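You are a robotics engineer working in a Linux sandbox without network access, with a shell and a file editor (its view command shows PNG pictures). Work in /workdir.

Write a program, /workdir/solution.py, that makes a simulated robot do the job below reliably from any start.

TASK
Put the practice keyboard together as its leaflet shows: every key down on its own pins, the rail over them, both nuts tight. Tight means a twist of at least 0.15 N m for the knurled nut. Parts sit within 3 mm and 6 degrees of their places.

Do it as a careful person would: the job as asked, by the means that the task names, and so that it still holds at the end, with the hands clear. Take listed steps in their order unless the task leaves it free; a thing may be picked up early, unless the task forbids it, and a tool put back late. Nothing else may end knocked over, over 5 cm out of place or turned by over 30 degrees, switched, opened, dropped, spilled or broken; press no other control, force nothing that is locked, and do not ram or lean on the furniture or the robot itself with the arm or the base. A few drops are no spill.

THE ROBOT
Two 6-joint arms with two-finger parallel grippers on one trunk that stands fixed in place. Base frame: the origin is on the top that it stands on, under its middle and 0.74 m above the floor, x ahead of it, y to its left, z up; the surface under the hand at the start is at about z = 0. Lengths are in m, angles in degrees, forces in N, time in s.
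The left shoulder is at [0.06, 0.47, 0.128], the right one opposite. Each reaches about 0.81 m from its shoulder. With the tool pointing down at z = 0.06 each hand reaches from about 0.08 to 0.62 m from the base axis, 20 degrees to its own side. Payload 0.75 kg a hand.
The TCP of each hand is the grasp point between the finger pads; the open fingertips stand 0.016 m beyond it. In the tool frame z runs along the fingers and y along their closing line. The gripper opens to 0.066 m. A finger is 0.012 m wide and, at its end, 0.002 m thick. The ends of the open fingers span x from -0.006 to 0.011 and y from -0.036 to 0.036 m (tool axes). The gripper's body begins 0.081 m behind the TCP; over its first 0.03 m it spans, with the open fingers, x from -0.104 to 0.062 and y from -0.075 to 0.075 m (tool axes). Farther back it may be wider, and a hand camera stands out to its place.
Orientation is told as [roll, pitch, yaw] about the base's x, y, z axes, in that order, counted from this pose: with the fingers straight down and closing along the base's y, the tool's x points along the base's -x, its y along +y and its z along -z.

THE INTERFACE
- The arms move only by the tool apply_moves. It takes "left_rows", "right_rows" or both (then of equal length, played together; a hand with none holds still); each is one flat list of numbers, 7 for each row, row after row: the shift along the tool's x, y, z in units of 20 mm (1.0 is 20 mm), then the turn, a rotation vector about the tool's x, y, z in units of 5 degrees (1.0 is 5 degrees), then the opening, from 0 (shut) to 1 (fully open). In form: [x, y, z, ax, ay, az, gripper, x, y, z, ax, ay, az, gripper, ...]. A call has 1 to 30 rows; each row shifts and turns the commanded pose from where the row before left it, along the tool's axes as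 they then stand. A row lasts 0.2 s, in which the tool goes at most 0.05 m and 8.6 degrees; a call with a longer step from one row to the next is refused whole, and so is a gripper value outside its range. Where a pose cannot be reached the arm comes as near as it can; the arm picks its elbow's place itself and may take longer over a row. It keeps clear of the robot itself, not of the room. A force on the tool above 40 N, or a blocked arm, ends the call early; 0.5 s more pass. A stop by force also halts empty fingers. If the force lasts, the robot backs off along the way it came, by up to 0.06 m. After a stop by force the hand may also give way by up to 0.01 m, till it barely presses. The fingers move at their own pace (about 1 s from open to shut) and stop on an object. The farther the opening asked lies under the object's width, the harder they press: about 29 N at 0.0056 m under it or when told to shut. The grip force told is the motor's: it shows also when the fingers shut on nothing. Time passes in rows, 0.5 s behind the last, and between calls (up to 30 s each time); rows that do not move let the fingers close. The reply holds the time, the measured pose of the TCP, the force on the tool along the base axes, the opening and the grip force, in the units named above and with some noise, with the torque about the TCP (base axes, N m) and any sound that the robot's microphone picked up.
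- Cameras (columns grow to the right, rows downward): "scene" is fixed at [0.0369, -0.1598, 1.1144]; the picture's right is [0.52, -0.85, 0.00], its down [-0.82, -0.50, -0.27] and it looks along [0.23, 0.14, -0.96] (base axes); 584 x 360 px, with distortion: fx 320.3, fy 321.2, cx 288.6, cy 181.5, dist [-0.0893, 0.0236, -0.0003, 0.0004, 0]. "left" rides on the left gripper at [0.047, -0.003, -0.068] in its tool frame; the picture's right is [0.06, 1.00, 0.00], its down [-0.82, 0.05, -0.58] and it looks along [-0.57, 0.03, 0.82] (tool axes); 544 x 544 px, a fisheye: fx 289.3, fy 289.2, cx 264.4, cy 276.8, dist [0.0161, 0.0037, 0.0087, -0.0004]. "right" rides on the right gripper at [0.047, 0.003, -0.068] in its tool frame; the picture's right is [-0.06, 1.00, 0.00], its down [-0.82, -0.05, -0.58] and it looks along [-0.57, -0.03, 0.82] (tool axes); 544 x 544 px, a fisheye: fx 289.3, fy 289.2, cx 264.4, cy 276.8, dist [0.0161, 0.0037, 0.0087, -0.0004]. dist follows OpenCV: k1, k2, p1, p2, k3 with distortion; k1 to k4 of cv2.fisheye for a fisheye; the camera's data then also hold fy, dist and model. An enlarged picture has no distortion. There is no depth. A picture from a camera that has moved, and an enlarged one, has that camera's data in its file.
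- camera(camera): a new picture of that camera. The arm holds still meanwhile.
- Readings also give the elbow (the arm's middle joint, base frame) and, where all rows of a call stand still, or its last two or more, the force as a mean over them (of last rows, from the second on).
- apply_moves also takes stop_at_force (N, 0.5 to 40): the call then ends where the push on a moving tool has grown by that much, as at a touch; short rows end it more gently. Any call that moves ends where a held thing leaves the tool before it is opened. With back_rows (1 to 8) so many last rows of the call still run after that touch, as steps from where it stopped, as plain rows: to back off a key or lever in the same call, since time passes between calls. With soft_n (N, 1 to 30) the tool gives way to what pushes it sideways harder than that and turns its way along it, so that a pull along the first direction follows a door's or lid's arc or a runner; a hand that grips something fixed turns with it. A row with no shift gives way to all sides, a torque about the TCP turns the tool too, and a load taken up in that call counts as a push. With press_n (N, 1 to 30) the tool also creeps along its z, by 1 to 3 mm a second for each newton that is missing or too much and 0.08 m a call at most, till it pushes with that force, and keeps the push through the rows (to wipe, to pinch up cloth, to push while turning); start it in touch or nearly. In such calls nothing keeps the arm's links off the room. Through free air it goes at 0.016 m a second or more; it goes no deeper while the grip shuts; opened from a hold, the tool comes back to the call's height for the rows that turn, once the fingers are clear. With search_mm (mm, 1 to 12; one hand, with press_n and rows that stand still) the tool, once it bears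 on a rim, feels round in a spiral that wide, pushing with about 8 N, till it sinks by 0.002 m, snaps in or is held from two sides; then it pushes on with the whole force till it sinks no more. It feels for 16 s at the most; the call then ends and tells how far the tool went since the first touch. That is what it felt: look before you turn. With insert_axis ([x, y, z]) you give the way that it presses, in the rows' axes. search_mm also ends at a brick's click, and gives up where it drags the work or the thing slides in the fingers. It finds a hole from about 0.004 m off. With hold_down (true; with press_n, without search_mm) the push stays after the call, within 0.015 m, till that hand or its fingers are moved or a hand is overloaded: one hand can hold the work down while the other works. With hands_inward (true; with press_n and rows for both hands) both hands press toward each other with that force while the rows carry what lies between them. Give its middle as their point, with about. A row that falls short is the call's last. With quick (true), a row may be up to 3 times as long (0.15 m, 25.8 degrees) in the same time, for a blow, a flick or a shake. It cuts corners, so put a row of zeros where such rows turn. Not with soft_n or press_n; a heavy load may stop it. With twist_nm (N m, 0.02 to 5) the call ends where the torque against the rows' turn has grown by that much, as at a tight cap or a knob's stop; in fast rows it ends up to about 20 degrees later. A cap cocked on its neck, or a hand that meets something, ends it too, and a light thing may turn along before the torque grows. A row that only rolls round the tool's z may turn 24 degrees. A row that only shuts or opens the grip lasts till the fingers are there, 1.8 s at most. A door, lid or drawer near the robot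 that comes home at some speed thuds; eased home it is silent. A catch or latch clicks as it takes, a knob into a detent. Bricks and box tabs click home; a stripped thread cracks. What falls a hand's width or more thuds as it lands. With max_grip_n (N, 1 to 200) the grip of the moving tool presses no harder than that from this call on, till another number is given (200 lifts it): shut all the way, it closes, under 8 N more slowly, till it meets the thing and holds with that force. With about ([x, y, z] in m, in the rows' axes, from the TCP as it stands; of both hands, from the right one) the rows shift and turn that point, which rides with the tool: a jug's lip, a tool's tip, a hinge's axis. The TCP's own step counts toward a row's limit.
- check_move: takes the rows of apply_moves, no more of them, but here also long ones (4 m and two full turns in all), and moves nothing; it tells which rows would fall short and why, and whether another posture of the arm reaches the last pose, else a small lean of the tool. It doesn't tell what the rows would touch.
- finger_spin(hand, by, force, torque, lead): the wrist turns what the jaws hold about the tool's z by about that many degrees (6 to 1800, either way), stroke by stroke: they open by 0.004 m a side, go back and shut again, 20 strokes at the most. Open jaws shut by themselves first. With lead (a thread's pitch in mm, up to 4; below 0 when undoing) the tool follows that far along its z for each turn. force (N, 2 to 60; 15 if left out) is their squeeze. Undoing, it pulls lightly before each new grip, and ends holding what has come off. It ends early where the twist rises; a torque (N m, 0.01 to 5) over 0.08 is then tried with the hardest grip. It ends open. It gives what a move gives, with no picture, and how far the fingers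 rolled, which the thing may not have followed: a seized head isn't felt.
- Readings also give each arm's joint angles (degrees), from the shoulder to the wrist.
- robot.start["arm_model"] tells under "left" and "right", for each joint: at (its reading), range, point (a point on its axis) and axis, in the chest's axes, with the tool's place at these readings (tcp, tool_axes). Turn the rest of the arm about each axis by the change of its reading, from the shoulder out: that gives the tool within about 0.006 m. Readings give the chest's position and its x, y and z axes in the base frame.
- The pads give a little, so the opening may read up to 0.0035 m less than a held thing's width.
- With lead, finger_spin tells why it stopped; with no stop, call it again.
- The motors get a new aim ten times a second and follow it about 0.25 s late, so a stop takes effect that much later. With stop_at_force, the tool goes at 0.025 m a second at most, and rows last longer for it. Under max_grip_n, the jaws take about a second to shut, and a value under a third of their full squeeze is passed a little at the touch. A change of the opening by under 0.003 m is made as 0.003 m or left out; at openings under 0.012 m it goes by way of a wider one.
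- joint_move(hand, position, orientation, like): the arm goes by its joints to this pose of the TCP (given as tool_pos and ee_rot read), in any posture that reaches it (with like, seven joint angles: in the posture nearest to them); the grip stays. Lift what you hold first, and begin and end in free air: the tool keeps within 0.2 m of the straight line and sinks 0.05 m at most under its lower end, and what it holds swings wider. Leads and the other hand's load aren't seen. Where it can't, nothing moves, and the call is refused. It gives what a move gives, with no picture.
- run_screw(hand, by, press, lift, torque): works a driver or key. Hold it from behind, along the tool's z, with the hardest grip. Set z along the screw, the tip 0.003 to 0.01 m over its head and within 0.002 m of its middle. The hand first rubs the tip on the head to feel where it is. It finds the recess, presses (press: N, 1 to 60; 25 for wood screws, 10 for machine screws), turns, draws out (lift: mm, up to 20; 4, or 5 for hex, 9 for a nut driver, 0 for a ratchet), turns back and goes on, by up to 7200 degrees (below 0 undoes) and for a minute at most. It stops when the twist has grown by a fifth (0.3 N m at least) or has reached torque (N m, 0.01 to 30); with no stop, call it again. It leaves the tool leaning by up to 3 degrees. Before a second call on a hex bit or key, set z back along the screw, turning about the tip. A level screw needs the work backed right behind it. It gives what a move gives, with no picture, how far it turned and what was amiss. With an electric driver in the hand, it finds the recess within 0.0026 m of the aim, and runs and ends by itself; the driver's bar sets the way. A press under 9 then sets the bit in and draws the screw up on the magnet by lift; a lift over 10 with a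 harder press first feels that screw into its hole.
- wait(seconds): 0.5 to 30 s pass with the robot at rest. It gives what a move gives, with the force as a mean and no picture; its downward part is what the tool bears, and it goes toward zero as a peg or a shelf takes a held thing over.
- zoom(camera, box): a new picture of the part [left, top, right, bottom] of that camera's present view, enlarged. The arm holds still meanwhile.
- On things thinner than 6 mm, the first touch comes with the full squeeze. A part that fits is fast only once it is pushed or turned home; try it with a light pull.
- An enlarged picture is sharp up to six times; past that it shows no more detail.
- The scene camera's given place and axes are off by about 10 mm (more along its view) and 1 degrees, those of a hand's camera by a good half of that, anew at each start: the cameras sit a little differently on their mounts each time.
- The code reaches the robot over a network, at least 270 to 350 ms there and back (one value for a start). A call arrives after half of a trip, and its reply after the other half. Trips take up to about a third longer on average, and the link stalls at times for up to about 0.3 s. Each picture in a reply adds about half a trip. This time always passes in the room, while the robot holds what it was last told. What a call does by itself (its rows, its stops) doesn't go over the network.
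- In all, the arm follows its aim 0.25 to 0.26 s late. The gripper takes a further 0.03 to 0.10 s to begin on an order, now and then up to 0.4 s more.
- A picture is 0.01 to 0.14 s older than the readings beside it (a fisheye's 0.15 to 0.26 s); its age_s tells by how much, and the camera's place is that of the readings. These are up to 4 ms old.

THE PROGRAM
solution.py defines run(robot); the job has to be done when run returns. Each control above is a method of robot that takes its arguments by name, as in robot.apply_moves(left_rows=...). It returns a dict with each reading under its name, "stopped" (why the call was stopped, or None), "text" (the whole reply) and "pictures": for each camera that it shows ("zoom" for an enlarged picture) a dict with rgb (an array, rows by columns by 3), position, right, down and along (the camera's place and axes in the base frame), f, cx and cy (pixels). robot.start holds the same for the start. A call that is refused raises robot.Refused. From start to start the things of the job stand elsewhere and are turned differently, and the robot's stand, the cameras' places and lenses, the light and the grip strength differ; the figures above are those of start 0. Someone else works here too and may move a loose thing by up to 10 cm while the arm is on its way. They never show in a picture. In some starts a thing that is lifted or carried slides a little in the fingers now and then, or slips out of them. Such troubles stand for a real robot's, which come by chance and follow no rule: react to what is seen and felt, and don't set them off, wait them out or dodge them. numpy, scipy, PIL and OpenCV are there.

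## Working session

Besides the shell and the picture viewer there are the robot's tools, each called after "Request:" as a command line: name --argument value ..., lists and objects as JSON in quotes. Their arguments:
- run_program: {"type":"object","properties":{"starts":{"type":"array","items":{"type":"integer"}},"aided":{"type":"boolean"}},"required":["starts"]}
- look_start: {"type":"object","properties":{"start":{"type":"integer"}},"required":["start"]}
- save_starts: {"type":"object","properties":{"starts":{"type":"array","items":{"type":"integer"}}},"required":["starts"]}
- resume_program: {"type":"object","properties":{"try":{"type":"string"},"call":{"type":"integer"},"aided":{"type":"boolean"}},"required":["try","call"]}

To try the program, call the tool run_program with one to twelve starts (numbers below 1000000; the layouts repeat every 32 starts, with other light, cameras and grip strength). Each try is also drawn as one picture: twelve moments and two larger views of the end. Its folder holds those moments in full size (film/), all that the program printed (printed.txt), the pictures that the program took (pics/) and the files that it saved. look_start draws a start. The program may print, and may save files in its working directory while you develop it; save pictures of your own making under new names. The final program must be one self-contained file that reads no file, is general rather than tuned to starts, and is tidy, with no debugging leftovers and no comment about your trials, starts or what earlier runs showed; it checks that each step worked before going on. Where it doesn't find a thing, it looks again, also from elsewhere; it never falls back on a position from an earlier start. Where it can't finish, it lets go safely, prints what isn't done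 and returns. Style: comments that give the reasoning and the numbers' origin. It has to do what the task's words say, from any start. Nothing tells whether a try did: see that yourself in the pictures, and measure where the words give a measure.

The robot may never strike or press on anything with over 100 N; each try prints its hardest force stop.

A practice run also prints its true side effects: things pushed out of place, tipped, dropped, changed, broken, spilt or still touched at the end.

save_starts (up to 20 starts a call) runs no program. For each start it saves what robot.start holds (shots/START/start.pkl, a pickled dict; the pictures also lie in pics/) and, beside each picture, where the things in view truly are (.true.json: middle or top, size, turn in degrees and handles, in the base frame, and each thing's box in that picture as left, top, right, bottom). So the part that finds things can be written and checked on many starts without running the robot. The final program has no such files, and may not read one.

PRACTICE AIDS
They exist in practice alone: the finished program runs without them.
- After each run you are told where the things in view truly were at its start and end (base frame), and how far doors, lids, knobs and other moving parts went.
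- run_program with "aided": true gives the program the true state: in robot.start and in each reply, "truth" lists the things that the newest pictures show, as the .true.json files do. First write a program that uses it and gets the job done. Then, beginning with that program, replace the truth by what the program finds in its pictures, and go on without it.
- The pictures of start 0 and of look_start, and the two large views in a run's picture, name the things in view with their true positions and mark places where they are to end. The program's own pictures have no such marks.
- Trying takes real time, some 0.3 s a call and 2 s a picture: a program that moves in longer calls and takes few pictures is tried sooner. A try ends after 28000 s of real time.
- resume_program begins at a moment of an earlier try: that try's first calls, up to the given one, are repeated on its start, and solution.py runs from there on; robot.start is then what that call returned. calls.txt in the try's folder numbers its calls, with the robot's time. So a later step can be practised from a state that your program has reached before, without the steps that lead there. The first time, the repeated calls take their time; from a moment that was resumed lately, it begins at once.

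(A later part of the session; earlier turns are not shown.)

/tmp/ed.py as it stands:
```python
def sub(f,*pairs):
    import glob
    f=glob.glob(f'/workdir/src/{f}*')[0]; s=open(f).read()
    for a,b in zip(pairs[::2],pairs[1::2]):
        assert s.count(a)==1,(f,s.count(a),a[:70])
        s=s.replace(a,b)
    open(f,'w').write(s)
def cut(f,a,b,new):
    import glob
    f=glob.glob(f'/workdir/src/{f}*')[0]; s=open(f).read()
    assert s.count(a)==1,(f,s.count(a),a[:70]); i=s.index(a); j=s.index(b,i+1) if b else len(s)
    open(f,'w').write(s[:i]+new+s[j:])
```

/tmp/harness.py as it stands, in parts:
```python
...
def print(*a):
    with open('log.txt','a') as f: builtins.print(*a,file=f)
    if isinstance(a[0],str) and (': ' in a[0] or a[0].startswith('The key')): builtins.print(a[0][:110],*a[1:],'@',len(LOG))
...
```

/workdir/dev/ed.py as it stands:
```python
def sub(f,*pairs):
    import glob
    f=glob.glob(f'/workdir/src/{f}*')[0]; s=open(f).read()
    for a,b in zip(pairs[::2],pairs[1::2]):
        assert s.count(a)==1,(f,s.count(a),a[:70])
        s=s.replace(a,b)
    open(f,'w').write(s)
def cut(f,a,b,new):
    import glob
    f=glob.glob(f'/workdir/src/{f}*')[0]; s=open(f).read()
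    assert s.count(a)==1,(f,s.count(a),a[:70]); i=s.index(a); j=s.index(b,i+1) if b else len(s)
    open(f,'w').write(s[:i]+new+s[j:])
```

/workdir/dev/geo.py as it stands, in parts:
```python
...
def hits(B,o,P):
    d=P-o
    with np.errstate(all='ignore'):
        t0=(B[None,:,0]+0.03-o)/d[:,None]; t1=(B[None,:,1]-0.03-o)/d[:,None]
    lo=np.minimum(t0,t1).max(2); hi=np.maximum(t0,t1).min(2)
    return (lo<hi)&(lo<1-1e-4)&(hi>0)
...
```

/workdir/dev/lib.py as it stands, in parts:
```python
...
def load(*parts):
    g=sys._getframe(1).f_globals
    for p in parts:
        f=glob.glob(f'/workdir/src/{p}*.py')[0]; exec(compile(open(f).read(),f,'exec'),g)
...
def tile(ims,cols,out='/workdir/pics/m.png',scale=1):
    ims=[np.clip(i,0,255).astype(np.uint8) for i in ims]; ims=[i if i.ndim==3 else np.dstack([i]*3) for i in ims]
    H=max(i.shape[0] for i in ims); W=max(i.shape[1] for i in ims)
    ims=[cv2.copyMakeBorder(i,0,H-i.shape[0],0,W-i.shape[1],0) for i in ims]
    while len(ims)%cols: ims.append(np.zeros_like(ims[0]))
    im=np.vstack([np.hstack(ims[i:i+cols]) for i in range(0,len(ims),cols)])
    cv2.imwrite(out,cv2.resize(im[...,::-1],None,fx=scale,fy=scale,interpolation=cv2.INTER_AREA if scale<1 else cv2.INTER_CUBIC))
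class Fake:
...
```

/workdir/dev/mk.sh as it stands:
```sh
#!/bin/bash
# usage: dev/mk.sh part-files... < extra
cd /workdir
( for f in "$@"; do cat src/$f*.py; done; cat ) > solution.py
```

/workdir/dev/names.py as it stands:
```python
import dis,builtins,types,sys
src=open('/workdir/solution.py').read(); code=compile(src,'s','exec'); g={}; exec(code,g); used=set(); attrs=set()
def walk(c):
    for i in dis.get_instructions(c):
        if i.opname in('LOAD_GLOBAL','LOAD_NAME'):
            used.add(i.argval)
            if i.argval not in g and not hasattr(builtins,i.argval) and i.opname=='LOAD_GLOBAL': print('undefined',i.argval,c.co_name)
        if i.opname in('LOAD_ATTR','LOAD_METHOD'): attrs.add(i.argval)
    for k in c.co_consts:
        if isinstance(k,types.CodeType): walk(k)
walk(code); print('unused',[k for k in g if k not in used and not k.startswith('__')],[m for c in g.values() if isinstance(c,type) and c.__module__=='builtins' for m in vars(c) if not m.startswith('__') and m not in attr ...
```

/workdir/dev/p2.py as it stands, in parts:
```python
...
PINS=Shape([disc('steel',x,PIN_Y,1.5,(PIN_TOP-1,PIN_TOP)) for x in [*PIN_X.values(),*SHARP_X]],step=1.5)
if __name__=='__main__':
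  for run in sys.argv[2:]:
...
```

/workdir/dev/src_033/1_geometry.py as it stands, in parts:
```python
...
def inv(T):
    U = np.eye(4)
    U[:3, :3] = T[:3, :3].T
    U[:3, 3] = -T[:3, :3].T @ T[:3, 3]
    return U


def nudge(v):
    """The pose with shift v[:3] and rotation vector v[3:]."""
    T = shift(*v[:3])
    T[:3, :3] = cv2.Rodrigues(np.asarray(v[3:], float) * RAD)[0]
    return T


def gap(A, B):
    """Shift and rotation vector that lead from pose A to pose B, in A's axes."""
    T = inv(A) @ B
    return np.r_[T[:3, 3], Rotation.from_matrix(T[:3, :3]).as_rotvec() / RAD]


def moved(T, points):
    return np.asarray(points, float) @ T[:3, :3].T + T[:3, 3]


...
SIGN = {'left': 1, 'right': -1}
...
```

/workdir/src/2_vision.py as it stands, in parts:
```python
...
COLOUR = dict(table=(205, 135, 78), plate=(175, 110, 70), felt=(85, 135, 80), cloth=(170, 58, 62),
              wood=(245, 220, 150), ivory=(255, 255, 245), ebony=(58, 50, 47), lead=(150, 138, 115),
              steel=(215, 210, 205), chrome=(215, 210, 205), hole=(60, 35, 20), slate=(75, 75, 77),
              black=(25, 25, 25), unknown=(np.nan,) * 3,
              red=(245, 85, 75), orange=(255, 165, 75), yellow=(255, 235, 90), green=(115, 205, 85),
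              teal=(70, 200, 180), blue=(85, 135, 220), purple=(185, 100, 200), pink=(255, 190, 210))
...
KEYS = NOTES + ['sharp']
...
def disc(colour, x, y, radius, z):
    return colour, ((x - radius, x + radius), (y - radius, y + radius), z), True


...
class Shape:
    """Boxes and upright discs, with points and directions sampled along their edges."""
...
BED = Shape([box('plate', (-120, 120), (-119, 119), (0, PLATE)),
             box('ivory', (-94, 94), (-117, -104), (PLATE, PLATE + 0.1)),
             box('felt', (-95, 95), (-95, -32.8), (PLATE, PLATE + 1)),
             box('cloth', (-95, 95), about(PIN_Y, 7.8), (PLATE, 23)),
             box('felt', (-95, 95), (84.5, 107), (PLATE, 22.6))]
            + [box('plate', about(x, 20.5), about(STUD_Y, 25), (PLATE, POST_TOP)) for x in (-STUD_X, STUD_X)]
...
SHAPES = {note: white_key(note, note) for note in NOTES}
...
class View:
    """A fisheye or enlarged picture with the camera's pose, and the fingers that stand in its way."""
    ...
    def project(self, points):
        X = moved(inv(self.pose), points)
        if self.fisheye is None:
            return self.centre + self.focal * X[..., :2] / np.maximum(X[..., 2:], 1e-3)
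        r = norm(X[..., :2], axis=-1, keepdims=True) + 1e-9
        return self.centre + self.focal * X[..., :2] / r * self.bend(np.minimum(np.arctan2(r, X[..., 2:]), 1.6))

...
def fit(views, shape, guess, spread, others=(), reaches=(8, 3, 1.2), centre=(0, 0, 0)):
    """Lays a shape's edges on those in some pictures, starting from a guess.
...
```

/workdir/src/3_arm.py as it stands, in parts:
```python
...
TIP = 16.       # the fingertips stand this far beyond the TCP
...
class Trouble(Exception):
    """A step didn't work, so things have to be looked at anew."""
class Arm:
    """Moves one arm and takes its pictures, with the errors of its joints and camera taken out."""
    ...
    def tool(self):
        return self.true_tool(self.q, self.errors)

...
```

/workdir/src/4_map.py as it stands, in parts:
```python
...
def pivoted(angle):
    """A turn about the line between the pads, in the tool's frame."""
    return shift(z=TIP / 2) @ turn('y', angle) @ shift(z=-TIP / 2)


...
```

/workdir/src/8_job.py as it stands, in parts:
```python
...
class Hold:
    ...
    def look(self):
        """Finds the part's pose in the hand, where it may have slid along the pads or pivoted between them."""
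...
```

View /workdir/pics/m.png

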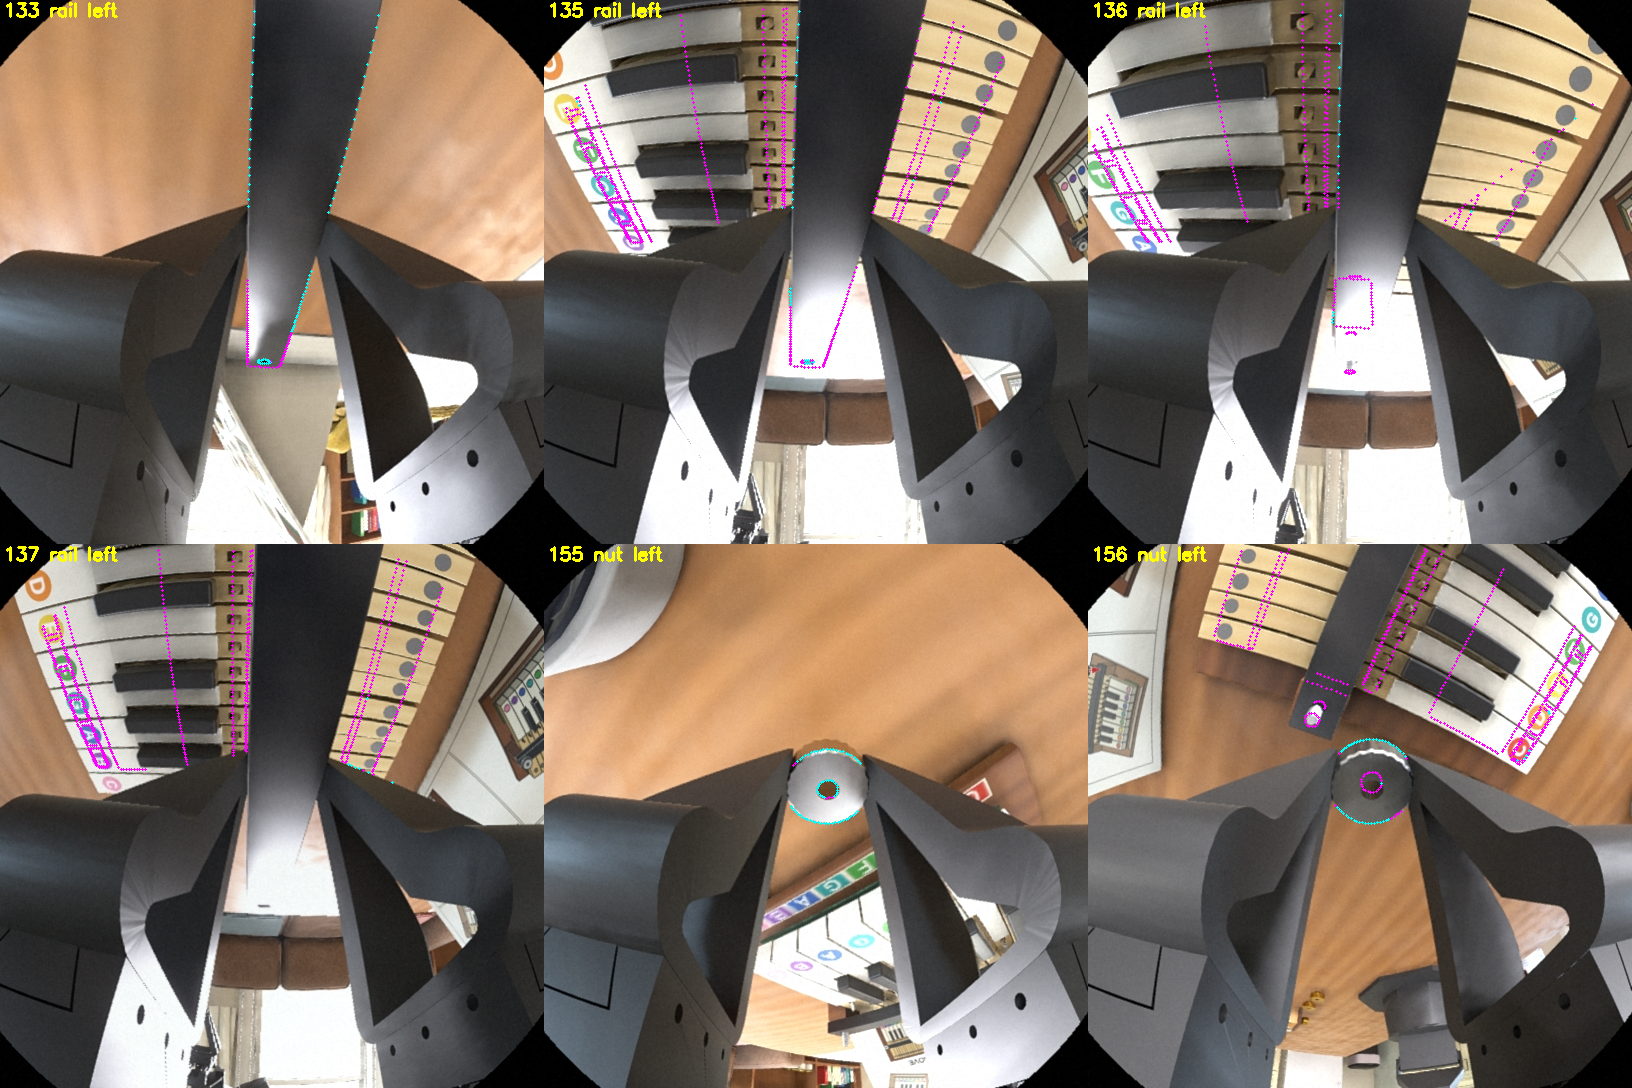

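```bash
cd /workdir; ls -d runs/0[2-3]* | awk -F/ '{print substr($2,1,3)}' | sort | uniq -c | tr '\n' ' '; echo; du -sh runs; df -h . | tail -1; cat > dev/q1.py <<'E'
import glob,re,pickle,numpy as np
for run in sorted(glob.glob('runs/0[2-3]*')):
    try: L=open(run+'/log.txt').read().split('\n')
    except OSError: continue
    kind=None; hits=[]; n=0
    for l in L:
        if m:=re.match(r'(\w+) (left|right) ',l): kind=m[1] if m[1]!='tighten' else kind
        if m:=re.match(r'FREE (\w+)',l): kind=m[1]
        if (m:=re.match(r'  held (\d+) ([\d.]+) (\d) \[(.*)\]',l)):
            v=np.array(m[4].split(),float)
            if abs(v[3:]).max()>5 and kind in('nut','rail'): hits.append((kind,int(m[1]),m[2],v))
    if hits:
        log=sum((pickle.load(open(f,'rb')) for f in sorted(glob.glob(run+'/log*.pkl'))),[])
        for kind,n,q,v in hits:
            t=[(k['centre'],k['tilt']) for k in (log[n]['truth'] or []) if kind in k['name']] if n<len(log) else None
            print(run[5:],kind,n,q,v.round(1),t)
E
python3 dev/q1.py
```

```text
      1 020      12 021       1 022      12 023      12 024       2 025       1 026       3 027       3 028      12 029      12 030      12 031      12 032      12 033       1 034 
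9.1G	runs
/dev/vda        252G   12G   70G  14% /
023_start124 nut 148 0.58 [ 2.9  0.2 -0.2 -0.1 -9.8 -0. ] [([0.171, 0.014, 0.007], 0)]
023_start124 nut 149 0.76 [-3.   0.1  0.6 -0.   9.8  0. ] [([0.171, 0.014, 0.007], 0)]
023_start124 nut 152 0.59 [ 2.9  0.2 -0.  -0.  -9.8 -0. ] [([0.171, 0.014, 0.007], 0)]
023_start124 nut 153 0.82 [-3.   0.2  0.8  0.1  9.7 -0. ] [([0.171, 0.014, 0.007], 0)]
023_start124 nut 156 0.58 [ 2.8  0.3  0.6 -0.1 -9.8 -0. ] [([0.171, 0.014, 0.007], 0)]
023_start124 nut 157 0.74 [-3.1  0.1  0.8 -0.   9.8  0. ] [([0.171, 0.014, 0.007], 0)]
023_start124 nut 160 0.56 [ 2.5  0.4  0.4  0.  -9.8  0. ] [([0.171, 0.014, 0.007], 0)]
023_start124 nut 161 0.84 [-3.1 -0.   1.  -0.2  9.7  0. ] [([0.171, 0.014, 0.007], 0)]
023_start124 nut 176 0.58 [ 2.7  0.3 -0.   0.  -9.9  0. ] [([0.171, 0.014, 0.007], 0)]
023_start124 nut 177 0.82 [-3.   0.   0.3 -0.2  9.8  0. ] [([0.171, 0.014, 0.007], 0)]
023_start98 rail 146 0.54 [  0.5   4.1 -15.5   9.5  -0.    0.8] [([0.572, 0.033, 0.039], 4)]
023_start98 nut 162 0.78 [  4.7  -0.2   4.6   0.  -32.    0. ] [([0.338, -0.085, 0.077], 33)]
023_start98 nut 172 0.68 [-0.9 -1.7  2.5  8.8 -5.1  0. ] [([0.327, -0.081, 0.074], 0)]
024_start158 nut 158 0.53 [ -1.8  -1.    0.2 -10.3  17.8  -0. ] [([0.542, -0.578, 0.007], 0)]
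025_start131 rail 48 0.82 [-1.1 -1.9  0.5 -8.4  4.9 -0. ] [([0.356, -0.03, 0.055], 0)]
029_start173 nut 173 0.63 [-1.5  0.2 -0.  -0.  10.   0. ] [([0.348, 0.087, 0.068], 0)]
029_start175 nut 181 0.70 [-1.  -0.1  0.9 -0.  10.  -0. ] [([0.331, -0.562, 0.049], 180)]
029_start190 nut 215 0.62 [-3.1 -1.3  0.  -5.   8.6  0. ] [([0.542, -0.578, 0.007], 0)]
029_start190 nut 216 0.81 [ 2.6  1.5  0.5  5.  -8.6 -0. ] [([0.542, -0.578, 0.007], 0)]
029_start190 nut 252 0.65 [ 3.7 -0.1  2.6 -0.  10.1  0. ] [([0.366, -0.333, 0.078], 14)]
030_start200 rail 173 0.51 [ -0.4  -6.2   0.2 -30.5   0.2  -0.2] [([0.35, -0.044, 0.081], 0)]
030_start204 nut 170 0.84 [ 1.3  2.5  0.6  8.6 -5.  -0. ] [([0.315, -0.013, 0.113], 1)]
030_start204 nut 171 0.86 [-1.3 -2.4 -0.2 -8.7  5.   0. ] [([0.351, -0.28, 0.034], 10)]
034_start291 rail 136 0.53 [ -1.   -6.   -0.1 -30.1  -0.2  -0.5] [([0.356, -0.031, 0.063], 0)]
034_start291 rail 137 1.00 [  0.3  -4.4   0.  -22.6  -0.2   0. ] [([0.356, -0.032, 0.11], 1)]
034_start291 nut 156 0.65 [  2.6  -0.3   0.6   0.  -20.   -0. ] [([0.333, 0.077, 0.112], 0)]
```

```bash
cd /workdir; cat > dev/q2.py <<'E'
# collect held nut/rail views with their prior pose
import sys; sys.path.insert(0,'dev')
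from lib import *
import re
load(1,2,3,4,5,6,7)
out=[]
for run in sorted(glob.glob('runs/0[2-3]*')):
    if run[5:8] not in ('023','024','029','030','031','032','034'): continue
    if run[5:8] in('023','024') and not any(s in run for s in('124','t98','158')): continue
    try: L=open(run+'/log.txt').read().split('\n')
    except OSError: continue
    log=sum((pickle.load(open(f,'rb')) for f in sorted(glob.glob(run+'/log*.pkl'))),[])
    S=pickle.load(open(run+'/states.pkl','rb'))
    for l in L:
        if (m:=re.match(r'  held (\d+) ([\d.]+) (\d) \[(.*)\]',l)):
            n=int(m[1]); e=log[n]
            if not e['fits'] or e['fits'][0][0] not in('nut','rail') or 'jpg' not in e: continue
            st=[s for s in S if s['n']<=n][-1]
            out.append(dict(run=run[5:],n=n,q=float(m[2]),gap=np.array(m[4].split(),float),log=e,bed=st['bed'],parts=st['parts']))
pickle.dump(out,open('dev/held.pkl','wb')); print(len(out),sum(o['log']['fits'][0][0]=='nut' for o in out))
E
python3 dev/q2.py; cat > dev/q3.py <<'E'
import sys; sys.path.insert(0,'dev')
from lib import *
load(1,2,3,4,5,6,7)
H=pickle.load(open('dev/held.pkl','rb')); A={s:Arm(Fake(0),s) for s in SIGN}
def mk(o):
    l=o['log']; a=A[l['side']]; a.errors=l['errors']; a.width=l['width']; p=dict(l['pic'],rgb=cv2.imdecode(l['jpg'],1)[...,::-1]); return View(p,a,l['q'])
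if __name__=='__main__':
    N=sorted((o for o in H if o['log']['fits'][0][0]=='nut'),key=lambda o:o['q']-(abs(o['gap'][3:]).max()>5)); ims=[]
    for o in N[:48]:
        v=mk(o); c=v.project(moved(o['log']['fits'][0][1],[0,0,10])).astype(int); im=cv2.resize(v.rgb[c[1]-62:c[1]+62,c[0]-62:c[0]+62],None,fx=1.6,fy=1.6,interpolation=cv2.INTER_CUBIC).clip(0,255).astype(np.uint8)
        cv2.putText(im,f"{o['run'][1:3]}/{o['run'][9:]} {o['n']} {o['q']}",(2,12),0,0.45,(255,255,0),1); ims.append(im)
    tile(ims,8)
E
python3 dev/q3.py
```

```text
780 512
```

View /workdir/pics/m.png

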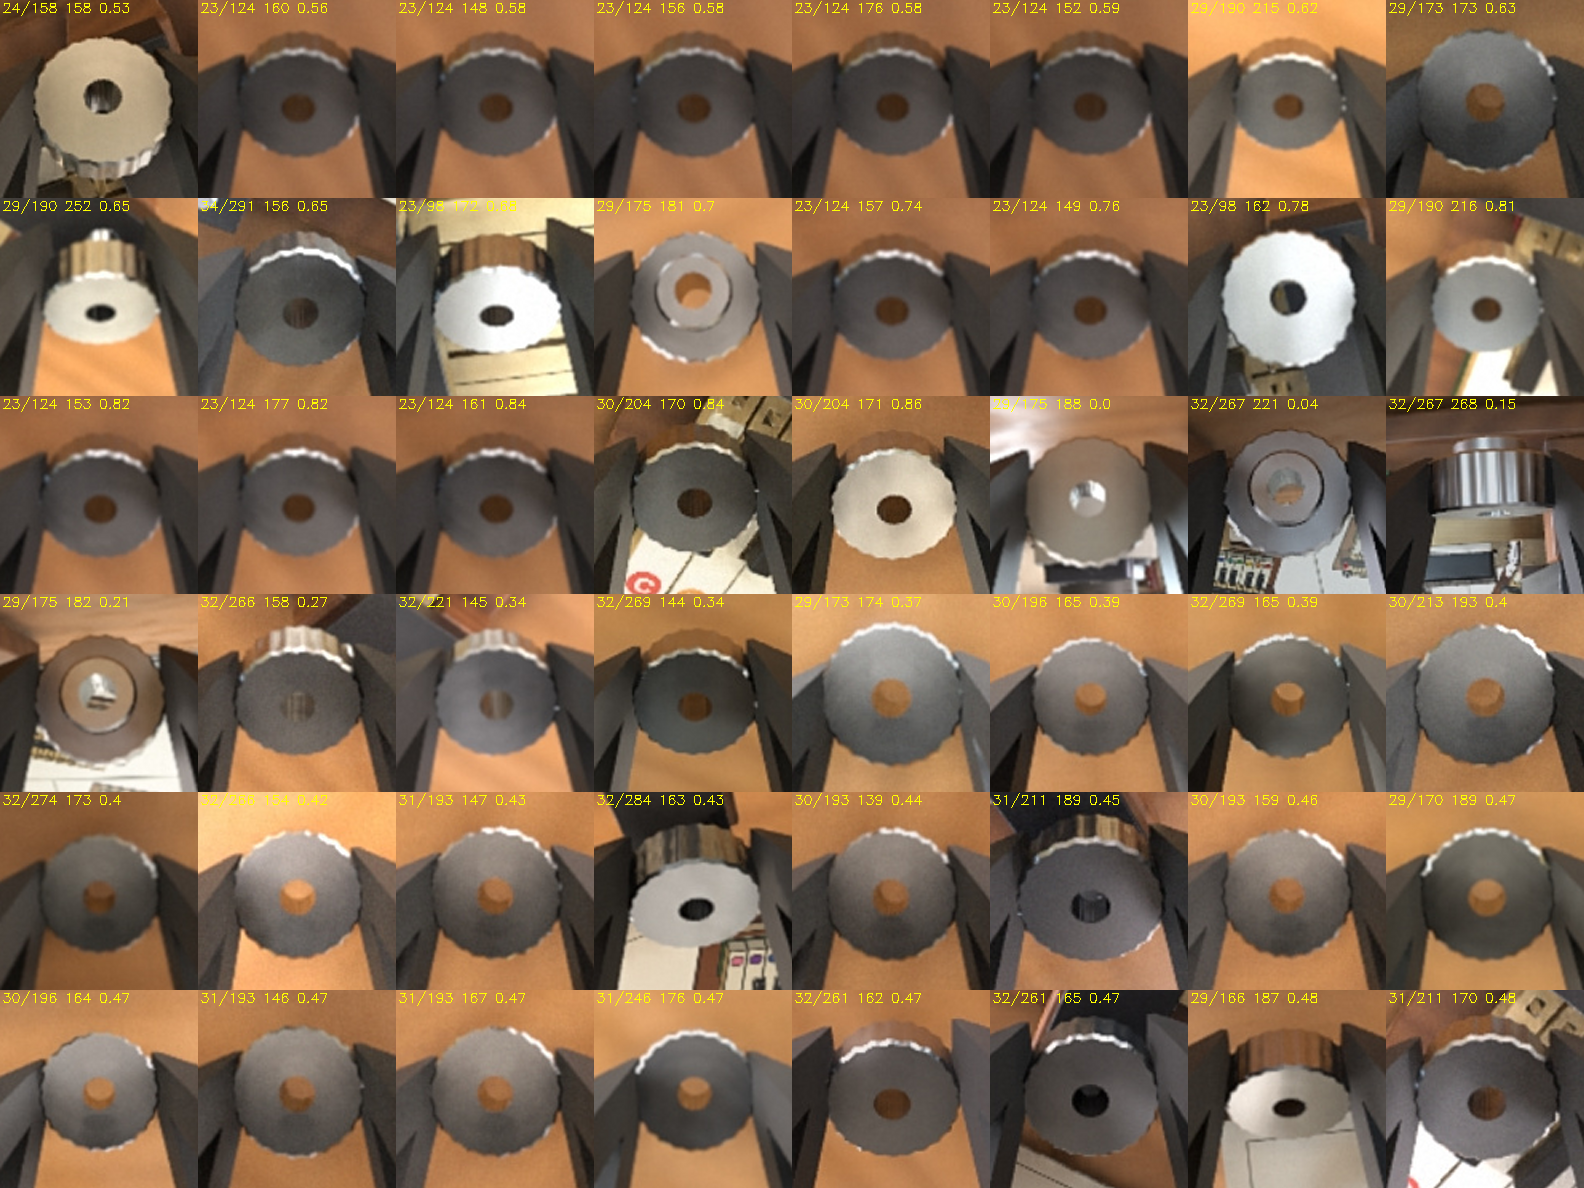

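```bash
cd /workdir; cat > dev/q4.py <<'E'
import sys; sys.path.insert(0,'dev')
from q3 import *
from multiprocessing import Pool
def dull(top,hole):
    COLOUR['chrome'],old=top,COLOUR['chrome']; COLOUR['x']=hole
    s=Shape([disc('chrome',0,0,8,(0,4)),disc('chrome',0,0,12.5,(4,14)),disc('x',0,0,3,(-0.1,14.1))],step=1.5); COLOUR['chrome']=old; return s
D=dull((100,98,98),COLOUR['table'])
def scene(o):
    return [(BED,o['bed'])]+[(SHAPES[k],p) for k,p,s in o['parts'] if s is not None]
PIV=(0,-10,10,-20,20,-32,32)
def one(o):
    v=mk(o); kind,T=o['log']['fits'][0]; P=inv(v.tool)@T
    if o['q']>0.25: P=P@inv(nudge(o['gap']))
    spread={'nut':[1.5,1.5,1.5,.2,.2,.1],'rail':[1,.3,.7,3,.5,.5]}[kind]; R=[]
    for sh in ([SHAPES['nut'],D] if kind=='nut' else [SHAPES['rail']]):
        r=[]
        for p in PIV:
            U,q,_,c=fit([v],sh,v.tool@pivoted(p)@P,spread,scene(o),(6,2.5,1.2),moved(inv(P),[0,0,TIP/2])); r.append([q,c,*gap(v.tool@P,U)])
        R.append(r)
    return np.array(R)
if __name__=='__main__':
    with Pool(2) as p: pickle.dump(p.map(one,H,8),open('dev/held_fits.pkl','wb'))
E
time OMP_NUM_THREADS=1 python3 dev/q4.py
```

```text
real	2m4.392s
user	4m5.868s
sys	0m0.176s
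```

```bash
cd /workdir; cat > dev/q5.py <<'E'
import pickle,numpy as np
np.set_printoptions(precision=2,suppress=True,linewidth=200)
H=pickle.load(open('dev/held.pkl','rb')); F=pickle.load(open('dev/held_fits.pkl','rb'))
N=[(o,f) for o,f in zip(H,F) if len(f)==2]
q=np.array([f[:,:,0] for o,f in N])
print('bright q0 pct',np.percentile(q[:,0,0],[1,5,25,50]),'best-of-two',np.percentile(q[:,:,0].max(1),[1,5,25,50]),'dark wins',(q[:,1,0]>q[:,0,0]).mean())
adv0=q[:,0,1:].max(1)-q[:,0,0]; adv=q[:,:,1:].max((1,2))-q[:,:,0].max(1)
print('adv old',np.percentile(adv0,[50,75,90,95,99]),'new',np.percentile(adv,[50,75,90,95,99]))
for i in np.argsort(-adv)[:28]:
    o,f=N[i]; print(o['run'],o['n'],'%.2f'%adv[i],f[0,:,0],f[1,:,0],f[0,:,1].astype(int))
both=[(f[1,0,2:5]-f[0,0,2:5]) for o,f in N if f[1,0,0]>f[0,0,0]]
print('shift dark-bright',np.mean(np.abs(both),0),np.percentile(np.abs(both),95,axis=0))
print('RAIL')
R=[(o,f[0]) for o,f in zip(H,F) if len(f)==1]
def a(f): return (f[:,0]*(abs(f[:,5])>5)).max()-f[0,0]
for o,f in sorted(R,key=lambda r:-a(r[1]))[:16]: print(o['run'],o['n'],'%.2f'%a(f),f[:,0],f[:,1].astype(int),f[:,5].round())
E
python3 dev/q5.py
```

```text
bright q0 pct [0.26 0.47 0.64 0.77] best-of-two [0.26 0.54 0.68 0.79] dark wins 0.10546875
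adv old [-0.16 -0.05  0.04  0.1   0.28] new [-0.16 -0.05  0.04  0.1   0.28]
023_start98 162 0.53 [0.26 0.32 0.17 0.63 0.16 0.79 0.21] [0.14 0.15 0.14 0.29 0.11 0.15 0.09] [100  96 100  97  94  75  95]
029_start190 252 0.41 [0.26 0.19 0.67 0.23 0.6  0.27 0.11] [0.22 0.18 0.37 0.18 0.09 0.33 0.  ] [108 107 110 104 108  77 117]
024_start158 158 0.32 [0.2  0.13 0.16 0.52 0.19 0.47 0.2 ] [0.18 0.18 0.16 0.29 0.17 0.21 0.16] [97 92 94 89 94 73 93]
034_start291 158 0.30 [0.65 0.62 0.69 0.55 0.95 0.41 0.54] [0.04 0.04 0.09 0.05 0.08 0.05 0.08] [94 77 78 85 77 83 78]
023_start98 172 0.29 [0.26 0.09 0.56 0.1  0.25 0.06 0.09] [0.04 0.06 0.   0.19 0.01 0.16 0.  ] [102  99 102  92 107  72 113]
023_start124 161 0.28 [0.54 0.63 0.82 0.64 0.41 0.54 0.2 ] [0.38 0.31 0.53 0.36 0.34 0.29 0.22] [78 86 78 76 79 87 82]
034_start291 156 0.22 [0.42 0.51 0.44 0.64 0.2  0.56 0.31] [0.36 0.37 0.35 0.53 0.28 0.49 0.15] [77 78 79 85 80 77 90]
030_start204 171 0.19 [0.66 0.57 0.85 0.52 0.59 0.36 0.25] [0.03 0.03 0.01 0.03 0.02 0.01 0.01] [79 88 80 77 81 99 83]
030_start204 178 0.19 [0.76 0.75 0.48 0.73 0.16 0.95 0.2 ] [0.37 0.38 0.33 0.41 0.27 0.43 0.09] [72 69 77 56 85 41 84]
023_start124 153 0.18 [0.58 0.64 0.77 0.64 0.29 0.54 0.31] [0.39 0.31 0.49 0.35 0.38 0.29 0.22] [77 83 78 76 79 90 83]
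024_start158 156 0.18 [0.71 0.72 0.27 0.69 0.3  0.89 0.26] [0.35 0.37 0.34 0.42 0.22 0.39 0.13] [75 69 77 59 79 46 78]
023_start124 149 0.16 [0.61 0.61 0.77 0.64 0.32 0.56 0.16] [0.39 0.32 0.54 0.36 0.31 0.33 0.17] [77 85 78 76 79 88 83]
034_start291 165 0.15 [0.49 0.52 0.41 0.63 0.18 0.6  0.3 ] [0.36 0.39 0.38 0.55 0.24 0.51 0.13] [78 75 80 87 82 75 91]
032_start267 268 0.14 [0.15 0.13 0.08 0.12 0.2  0.12 0.12] [0.12 0.12 0.08 0.12 0.29 0.14 0.18] [109 121  49 112  46 101  89]
029_start175 188 0.14 [0.04 0.01 0.12 0.07 0.12 0.04 0.14] [0.07 0.07 0.21 0.05 0.21 0.06 0.14] [50 67 24 60 24 52 76]
031_start246 176 0.14 [0.47 0.36 0.34 0.29 0.34 0.37 0.12] [0.72 0.67 0.86 0.61 0.64 0.48 0.15] [98 77 79 97 79 81 81]
032_start221 145 0.13 [0.31 0.15 0.18 0.36 0.08 0.33 0.26] [0.39 0.34 0.32 0.51 0.26 0.53 0.06] [ 89  88  91  76  89  76 100]
023_start124 177 0.13 [0.65 0.64 0.78 0.64 0.33 0.55 0.17] [0.37 0.29 0.53 0.35 0.34 0.29 0.2 ] [78 85 79 77 79 89 81]
031_start211 170 0.13 [0.48 0.61 0.36 0.56 0.14 0.55 0.17] [0.34 0.33 0.22 0.47 0.09 0.46 0.07] [79 79 74 71 80 56 82]
024_start158 159 0.12 [0.77 0.81 0.69 0.89 0.51 0.72 0.44] [0.21 0.25 0.27 0.29 0.28 0.1  0.31] [94 77 78 90 78 78 81]
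032_start267 267 0.11 [0.52 0.3  0.64 0.3  0.42 0.23 0.2 ] [0.44 0.26 0.46 0.18 0.23 0.09 0.11] [ 84  86  58  90 103  86 107]
032_start251 187 0.11 [0.64 0.72 0.48 0.75 0.42 0.51 0.29] [0.49 0.45 0.51 0.48 0.53 0.11 0.31] [81 80 81 96 79 80 86]
029_start190 216 0.10 [0.7  0.71 0.81 0.69 0.41 0.69 0.23] [0.19 0.15 0.25 0.18 0.27 0.22 0.22] [77 73 77 64 78 74 79]
030_start213 159 0.10 [0.63 0.6  0.48 0.73 0.16 0.66 0.28] [0.37 0.41 0.31 0.46 0.17 0.51 0.07] [83 80 84 96 86 80 94]
030_start213 160 0.10 [0.63 0.45 0.42 0.73 0.25 0.66 0.29] [0.33 0.34 0.31 0.51 0.12 0.48 0.07] [102 102 103  96 104  80 105]
032_start267 221 0.10 [0.04 0.09 0.   0.07 0.   0.03 0.21] [0.11 0.05 0.17 0.08 0.12 0.09 0.16] [ 25 107  24 106  24  98 119]
023_start124 160 0.09 [0.54 0.62 0.34 0.58 0.28 0.63 0.16] [0.53 0.36 0.35 0.28 0.23 0.35 0.12] [78 77 79 84 79 76 87]
023_start124 148 0.09 [0.54 0.62 0.37 0.57 0.26 0.63 0.09] [0.54 0.37 0.35 0.29 0.3  0.36 0.11] [78 76 79 84 78 76 86]
shift dark-bright [0.12 0.08 0.62] [0.37 0.26 1.37]
RAIL
034_start291 137 0.58 [0.33 0.32 0.   0.28 0.91 0.43 0.38] [ 52  69  16 123  11 150  26] [ -0.  10. -11.  24. -23.  30. -32.]
034_start291 138 0.45 [0.   0.   0.38 0.45 0.32 0.33 0.22] [ 0  0 29 29 38 60 41] [  0.  10. -10.  21. -21.  33. -32.]
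034_start291 136 0.22 [0.28 0.19 0.16 0.13 0.28 0.18 0.5 ] [145 155 127 159  61 130  34] [  2.  12.  -7.  20. -18.  29. -30.]
030_start200 173 0.12 [0.36 0.21 0.2  0.16 0.29 0.22 0.49] [157 162 135 165  72 148  35] [  1.   9.  -6.  20. -19.  31. -32.]
030_start200 171 0.07 [0.43 0.24 0.27 0.18 0.3  0.24 0.5 ] [157 162 126 165  69 148  34] [  1.  13.  -7.  20. -18.  30. -32.]
030_start200 172 -0.02 [0.53 0.29 0.34 0.22 0.31 0.28 0.51] [157 162 122 165  68 151  37] [  0.   9.  -8.  19. -20.  31. -31.]
034_start291 135 -0.02 [0.39 0.22 0.28 0.14 0.32 0.2  0.37] [151 153 134 158  82 137  43] [  0.  11.  -3.  19. -17.  28. -29.]
023_start98 147 -0.02 [0.8  0.66 0.78 0.29 0.41 0.17 0.36] [108 111 107 136  99  84  96] [ -5.  -3.  -5.  16. -17.  31. -32.]
023_start98 146 -0.02 [0.79 0.76 0.39 0.68 0.36 0.13 0.37] [107 110  99 111  92 125  94] [  4.   6.  -9.   9. -19.  30. -28.]
030_start200 169 -0.03 [0.49 0.27 0.34 0.2  0.38 0.27 0.45] [156 161 121 164  58 145  33] [  1.  11.  -7.  20. -19.  29. -31.]
034_start291 133 -0.04 [0.52 0.26 0.4  0.14 0.23 0.14 0.49] [153 152 146 159  78 140  35] [  0.   5.  -1.  19. -19.  31. -30.]
031_start236 166 -0.06 [0.94 0.92 0.95 0.11 0.88 0.03 0.01] [146 146 146 168 145 117  68] [ -4.  -4.  -4.  20.  -5.  31. -30.]
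030_start200 168 -0.07 [0.53 0.29 0.31 0.22 0.29 0.28 0.45] [154 161 124 164  68 145  33] [  0.  12. -10.  19. -20.  30. -31.]
029_start190 209 -0.09 [0.87 0.71 0.89 0.22 0.78 0.12 0.29] [158 160 158 183 157 107  96] [ -4.  -3.  -5.  14.  -5.  30. -26.]
030_start211 164 -0.10 [0.26 0.09 0.15 0.02 0.06 0.01 0.17] [148 166 125 167  71 138  24] [  0.   9.  -4.  17. -17.  32. -32.]
030_start200 170 -0.10 [0.58 0.33 0.33 0.24 0.26 0.3  0.48] [156 161 120 164  76 149  33] [  0.   8.  -8.  20. -18.  31. -32.]
```

```bash
cd /workdir; grep -n "    def look(self):" -A32 src/8_job.py | head -40
```

```text
310:    def look(self):
311-        """Finds the part's pose in the hand, where it may have slid along the pads or pivoted between them."""
312-        part, view = self.part, self.arm.look()
313-        if self.arm.width < 5:
314-            raise Trouble('it slipped out')
315-        spread = {'nut': [1.5, 1.5, 1.5, 0.2, 0.2, 0.1],
316-                  'rail': [1, 0.3, 0.7, 3, 0.5, 0.5]}.get(part.kind, [1, 1, 0.8, 3, 0.5, 0.5])
317-        rounds, fits = [(0,), (-10, 10), (-20, 20, -32, 32)], []
318-        # Glare on the rail or a nut can pass for an edge, so a pivot has to fit those much better to be believed.
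319-        margin = 0.04 if part.kind in KEYS else 0.18
320-        if self.view:
321-            pose = tracked(self.view, view, self.pose)
322-            rounds, self.pose = ([], self.pose) if pose is None else ([(0,)], pose)
323-            # Over the other keys a sharp's tail has no outline to tell its tilt by.
324-            spread[3] = 0.7 if part.kind == 'sharp' else 3
325-        part.pose = view.tool @ self.pose
326-        for pivots in rounds:
327-            fits += [fit([view], part.shape, view.tool @ pivoted(pivot) @ self.pose, spread, self.table.scene(part),
328-                         (6, 2.5, 1.2), moved(inv(self.pose), [0, 0, TIP / 2])) for pivot in pivots]
329-            T, quality, *_ = max(fits, key=lambda found: found[1] + margin if found is fits[0]
330-                                 else found[1] * (found[1] > 0.5))
331-            if quality > 0.25:
332-                part.pose = T
333-            if quality > (0.85 if len(fits) == 1 else 0.5):
334-                break
335-        print('  held', view.n, *('%.2f' % quality, len(fits), gap(view.tool @ self.pose, T)) if fits else ['unmoved'])  # DBG
336-        view.log['fits'].append((part.kind, part.pose))  # DBG
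337-        self.pose = inv(view.tool) @ part.pose
338-        self.view = view if part.kind in KEYS and self.grasp.fine else None
339-        return view
340-
341-    def carry(self, pose):
342-        self.table.travel(self.arm, pose @ inv(self.pose), moved(self.pose, self.part.shape.points[::10]))
```

```bash
cd /workdir; python3 - <<'E'
import sys; sys.path.insert(0,'dev')
from ed import *
sub(8,"""        part, view = self.part, self.arm.look()
        if self.arm.width < 5:
            raise Trouble('it slipped out')
""","""        def credit(found):
            _, quality, _, count = found
            if found is fits[0]:
                # Glare on the rail or a nut can pass for an edge, so a pivot has to fit those about twice as well.
                return quality + 0.04 if part.kind in KEYS else 1.8 * quality
            # A pose that has only a few edge points in view may find them all by chance.
            return quality * (quality > 0.5 and count > 50)

        part, view = self.part, self.arm.look()
        if self.arm.width < 5:
            raise Trouble('it slipped out')
""","""        # Glare on the rail or a nut can pass for an edge, so a pivot has to fit those much better to be believed.
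        margin = 0.04 if part.kind in KEYS else 0.18
""","","""max(fits, key=lambda found: found[1] + margin if found is fits[0]
                                 else found[1] * (found[1] > 0.5))""","max(fits, key=credit)")
E
cat > dev/q6.py <<'E'
import pickle,numpy as np
np.set_printoptions(precision=2,suppress=True,linewidth=200)
H=pickle.load(open('dev/held.pkl','rb')); F=pickle.load(open('dev/held_fits.pkl','rb'))
for o,f in zip(H,F):
    f=f[0]; c=f[:,0]*((f[:,0]>0.5)&(f[:,1]>50)); c[0]=1.8*f[0,0]
    for n in (1,3,7):
        b=c[:n].argmax()
        if f[b,0]>(0.85 if n==1 else 0.5): break
    if b: print(o['run'],o['n'],o['log']['fits'][0][0],f[:,0],f[b,2:])
E
python3 dev/q6.py; cat dev/x2.py | dev/mk.sh 1 2 3 4 5 6 7 8; python3 dev/names.py
```

```text
023_start98 162 nut [0.26 0.32 0.17 0.63 0.16 0.79 0.21] [  5.05  -0.2    3.95  -0.   -32.     0.01]
023_start98 172 nut [0.26 0.09 0.56 0.1  0.25 0.06 0.09] [-0.86 -1.57  2.85  8.66 -5.    0.04]
024_start158 158 nut [0.2  0.13 0.16 0.52 0.19 0.47 0.2 ] [ -1.8   -0.9    0.02 -10.01  17.33  -0.05]
029_start190 252 nut [0.26 0.19 0.67 0.23 0.6  0.27 0.11] [ 3.72 -0.08  2.65 -0.   10.09  0.  ]
unused [] []
```

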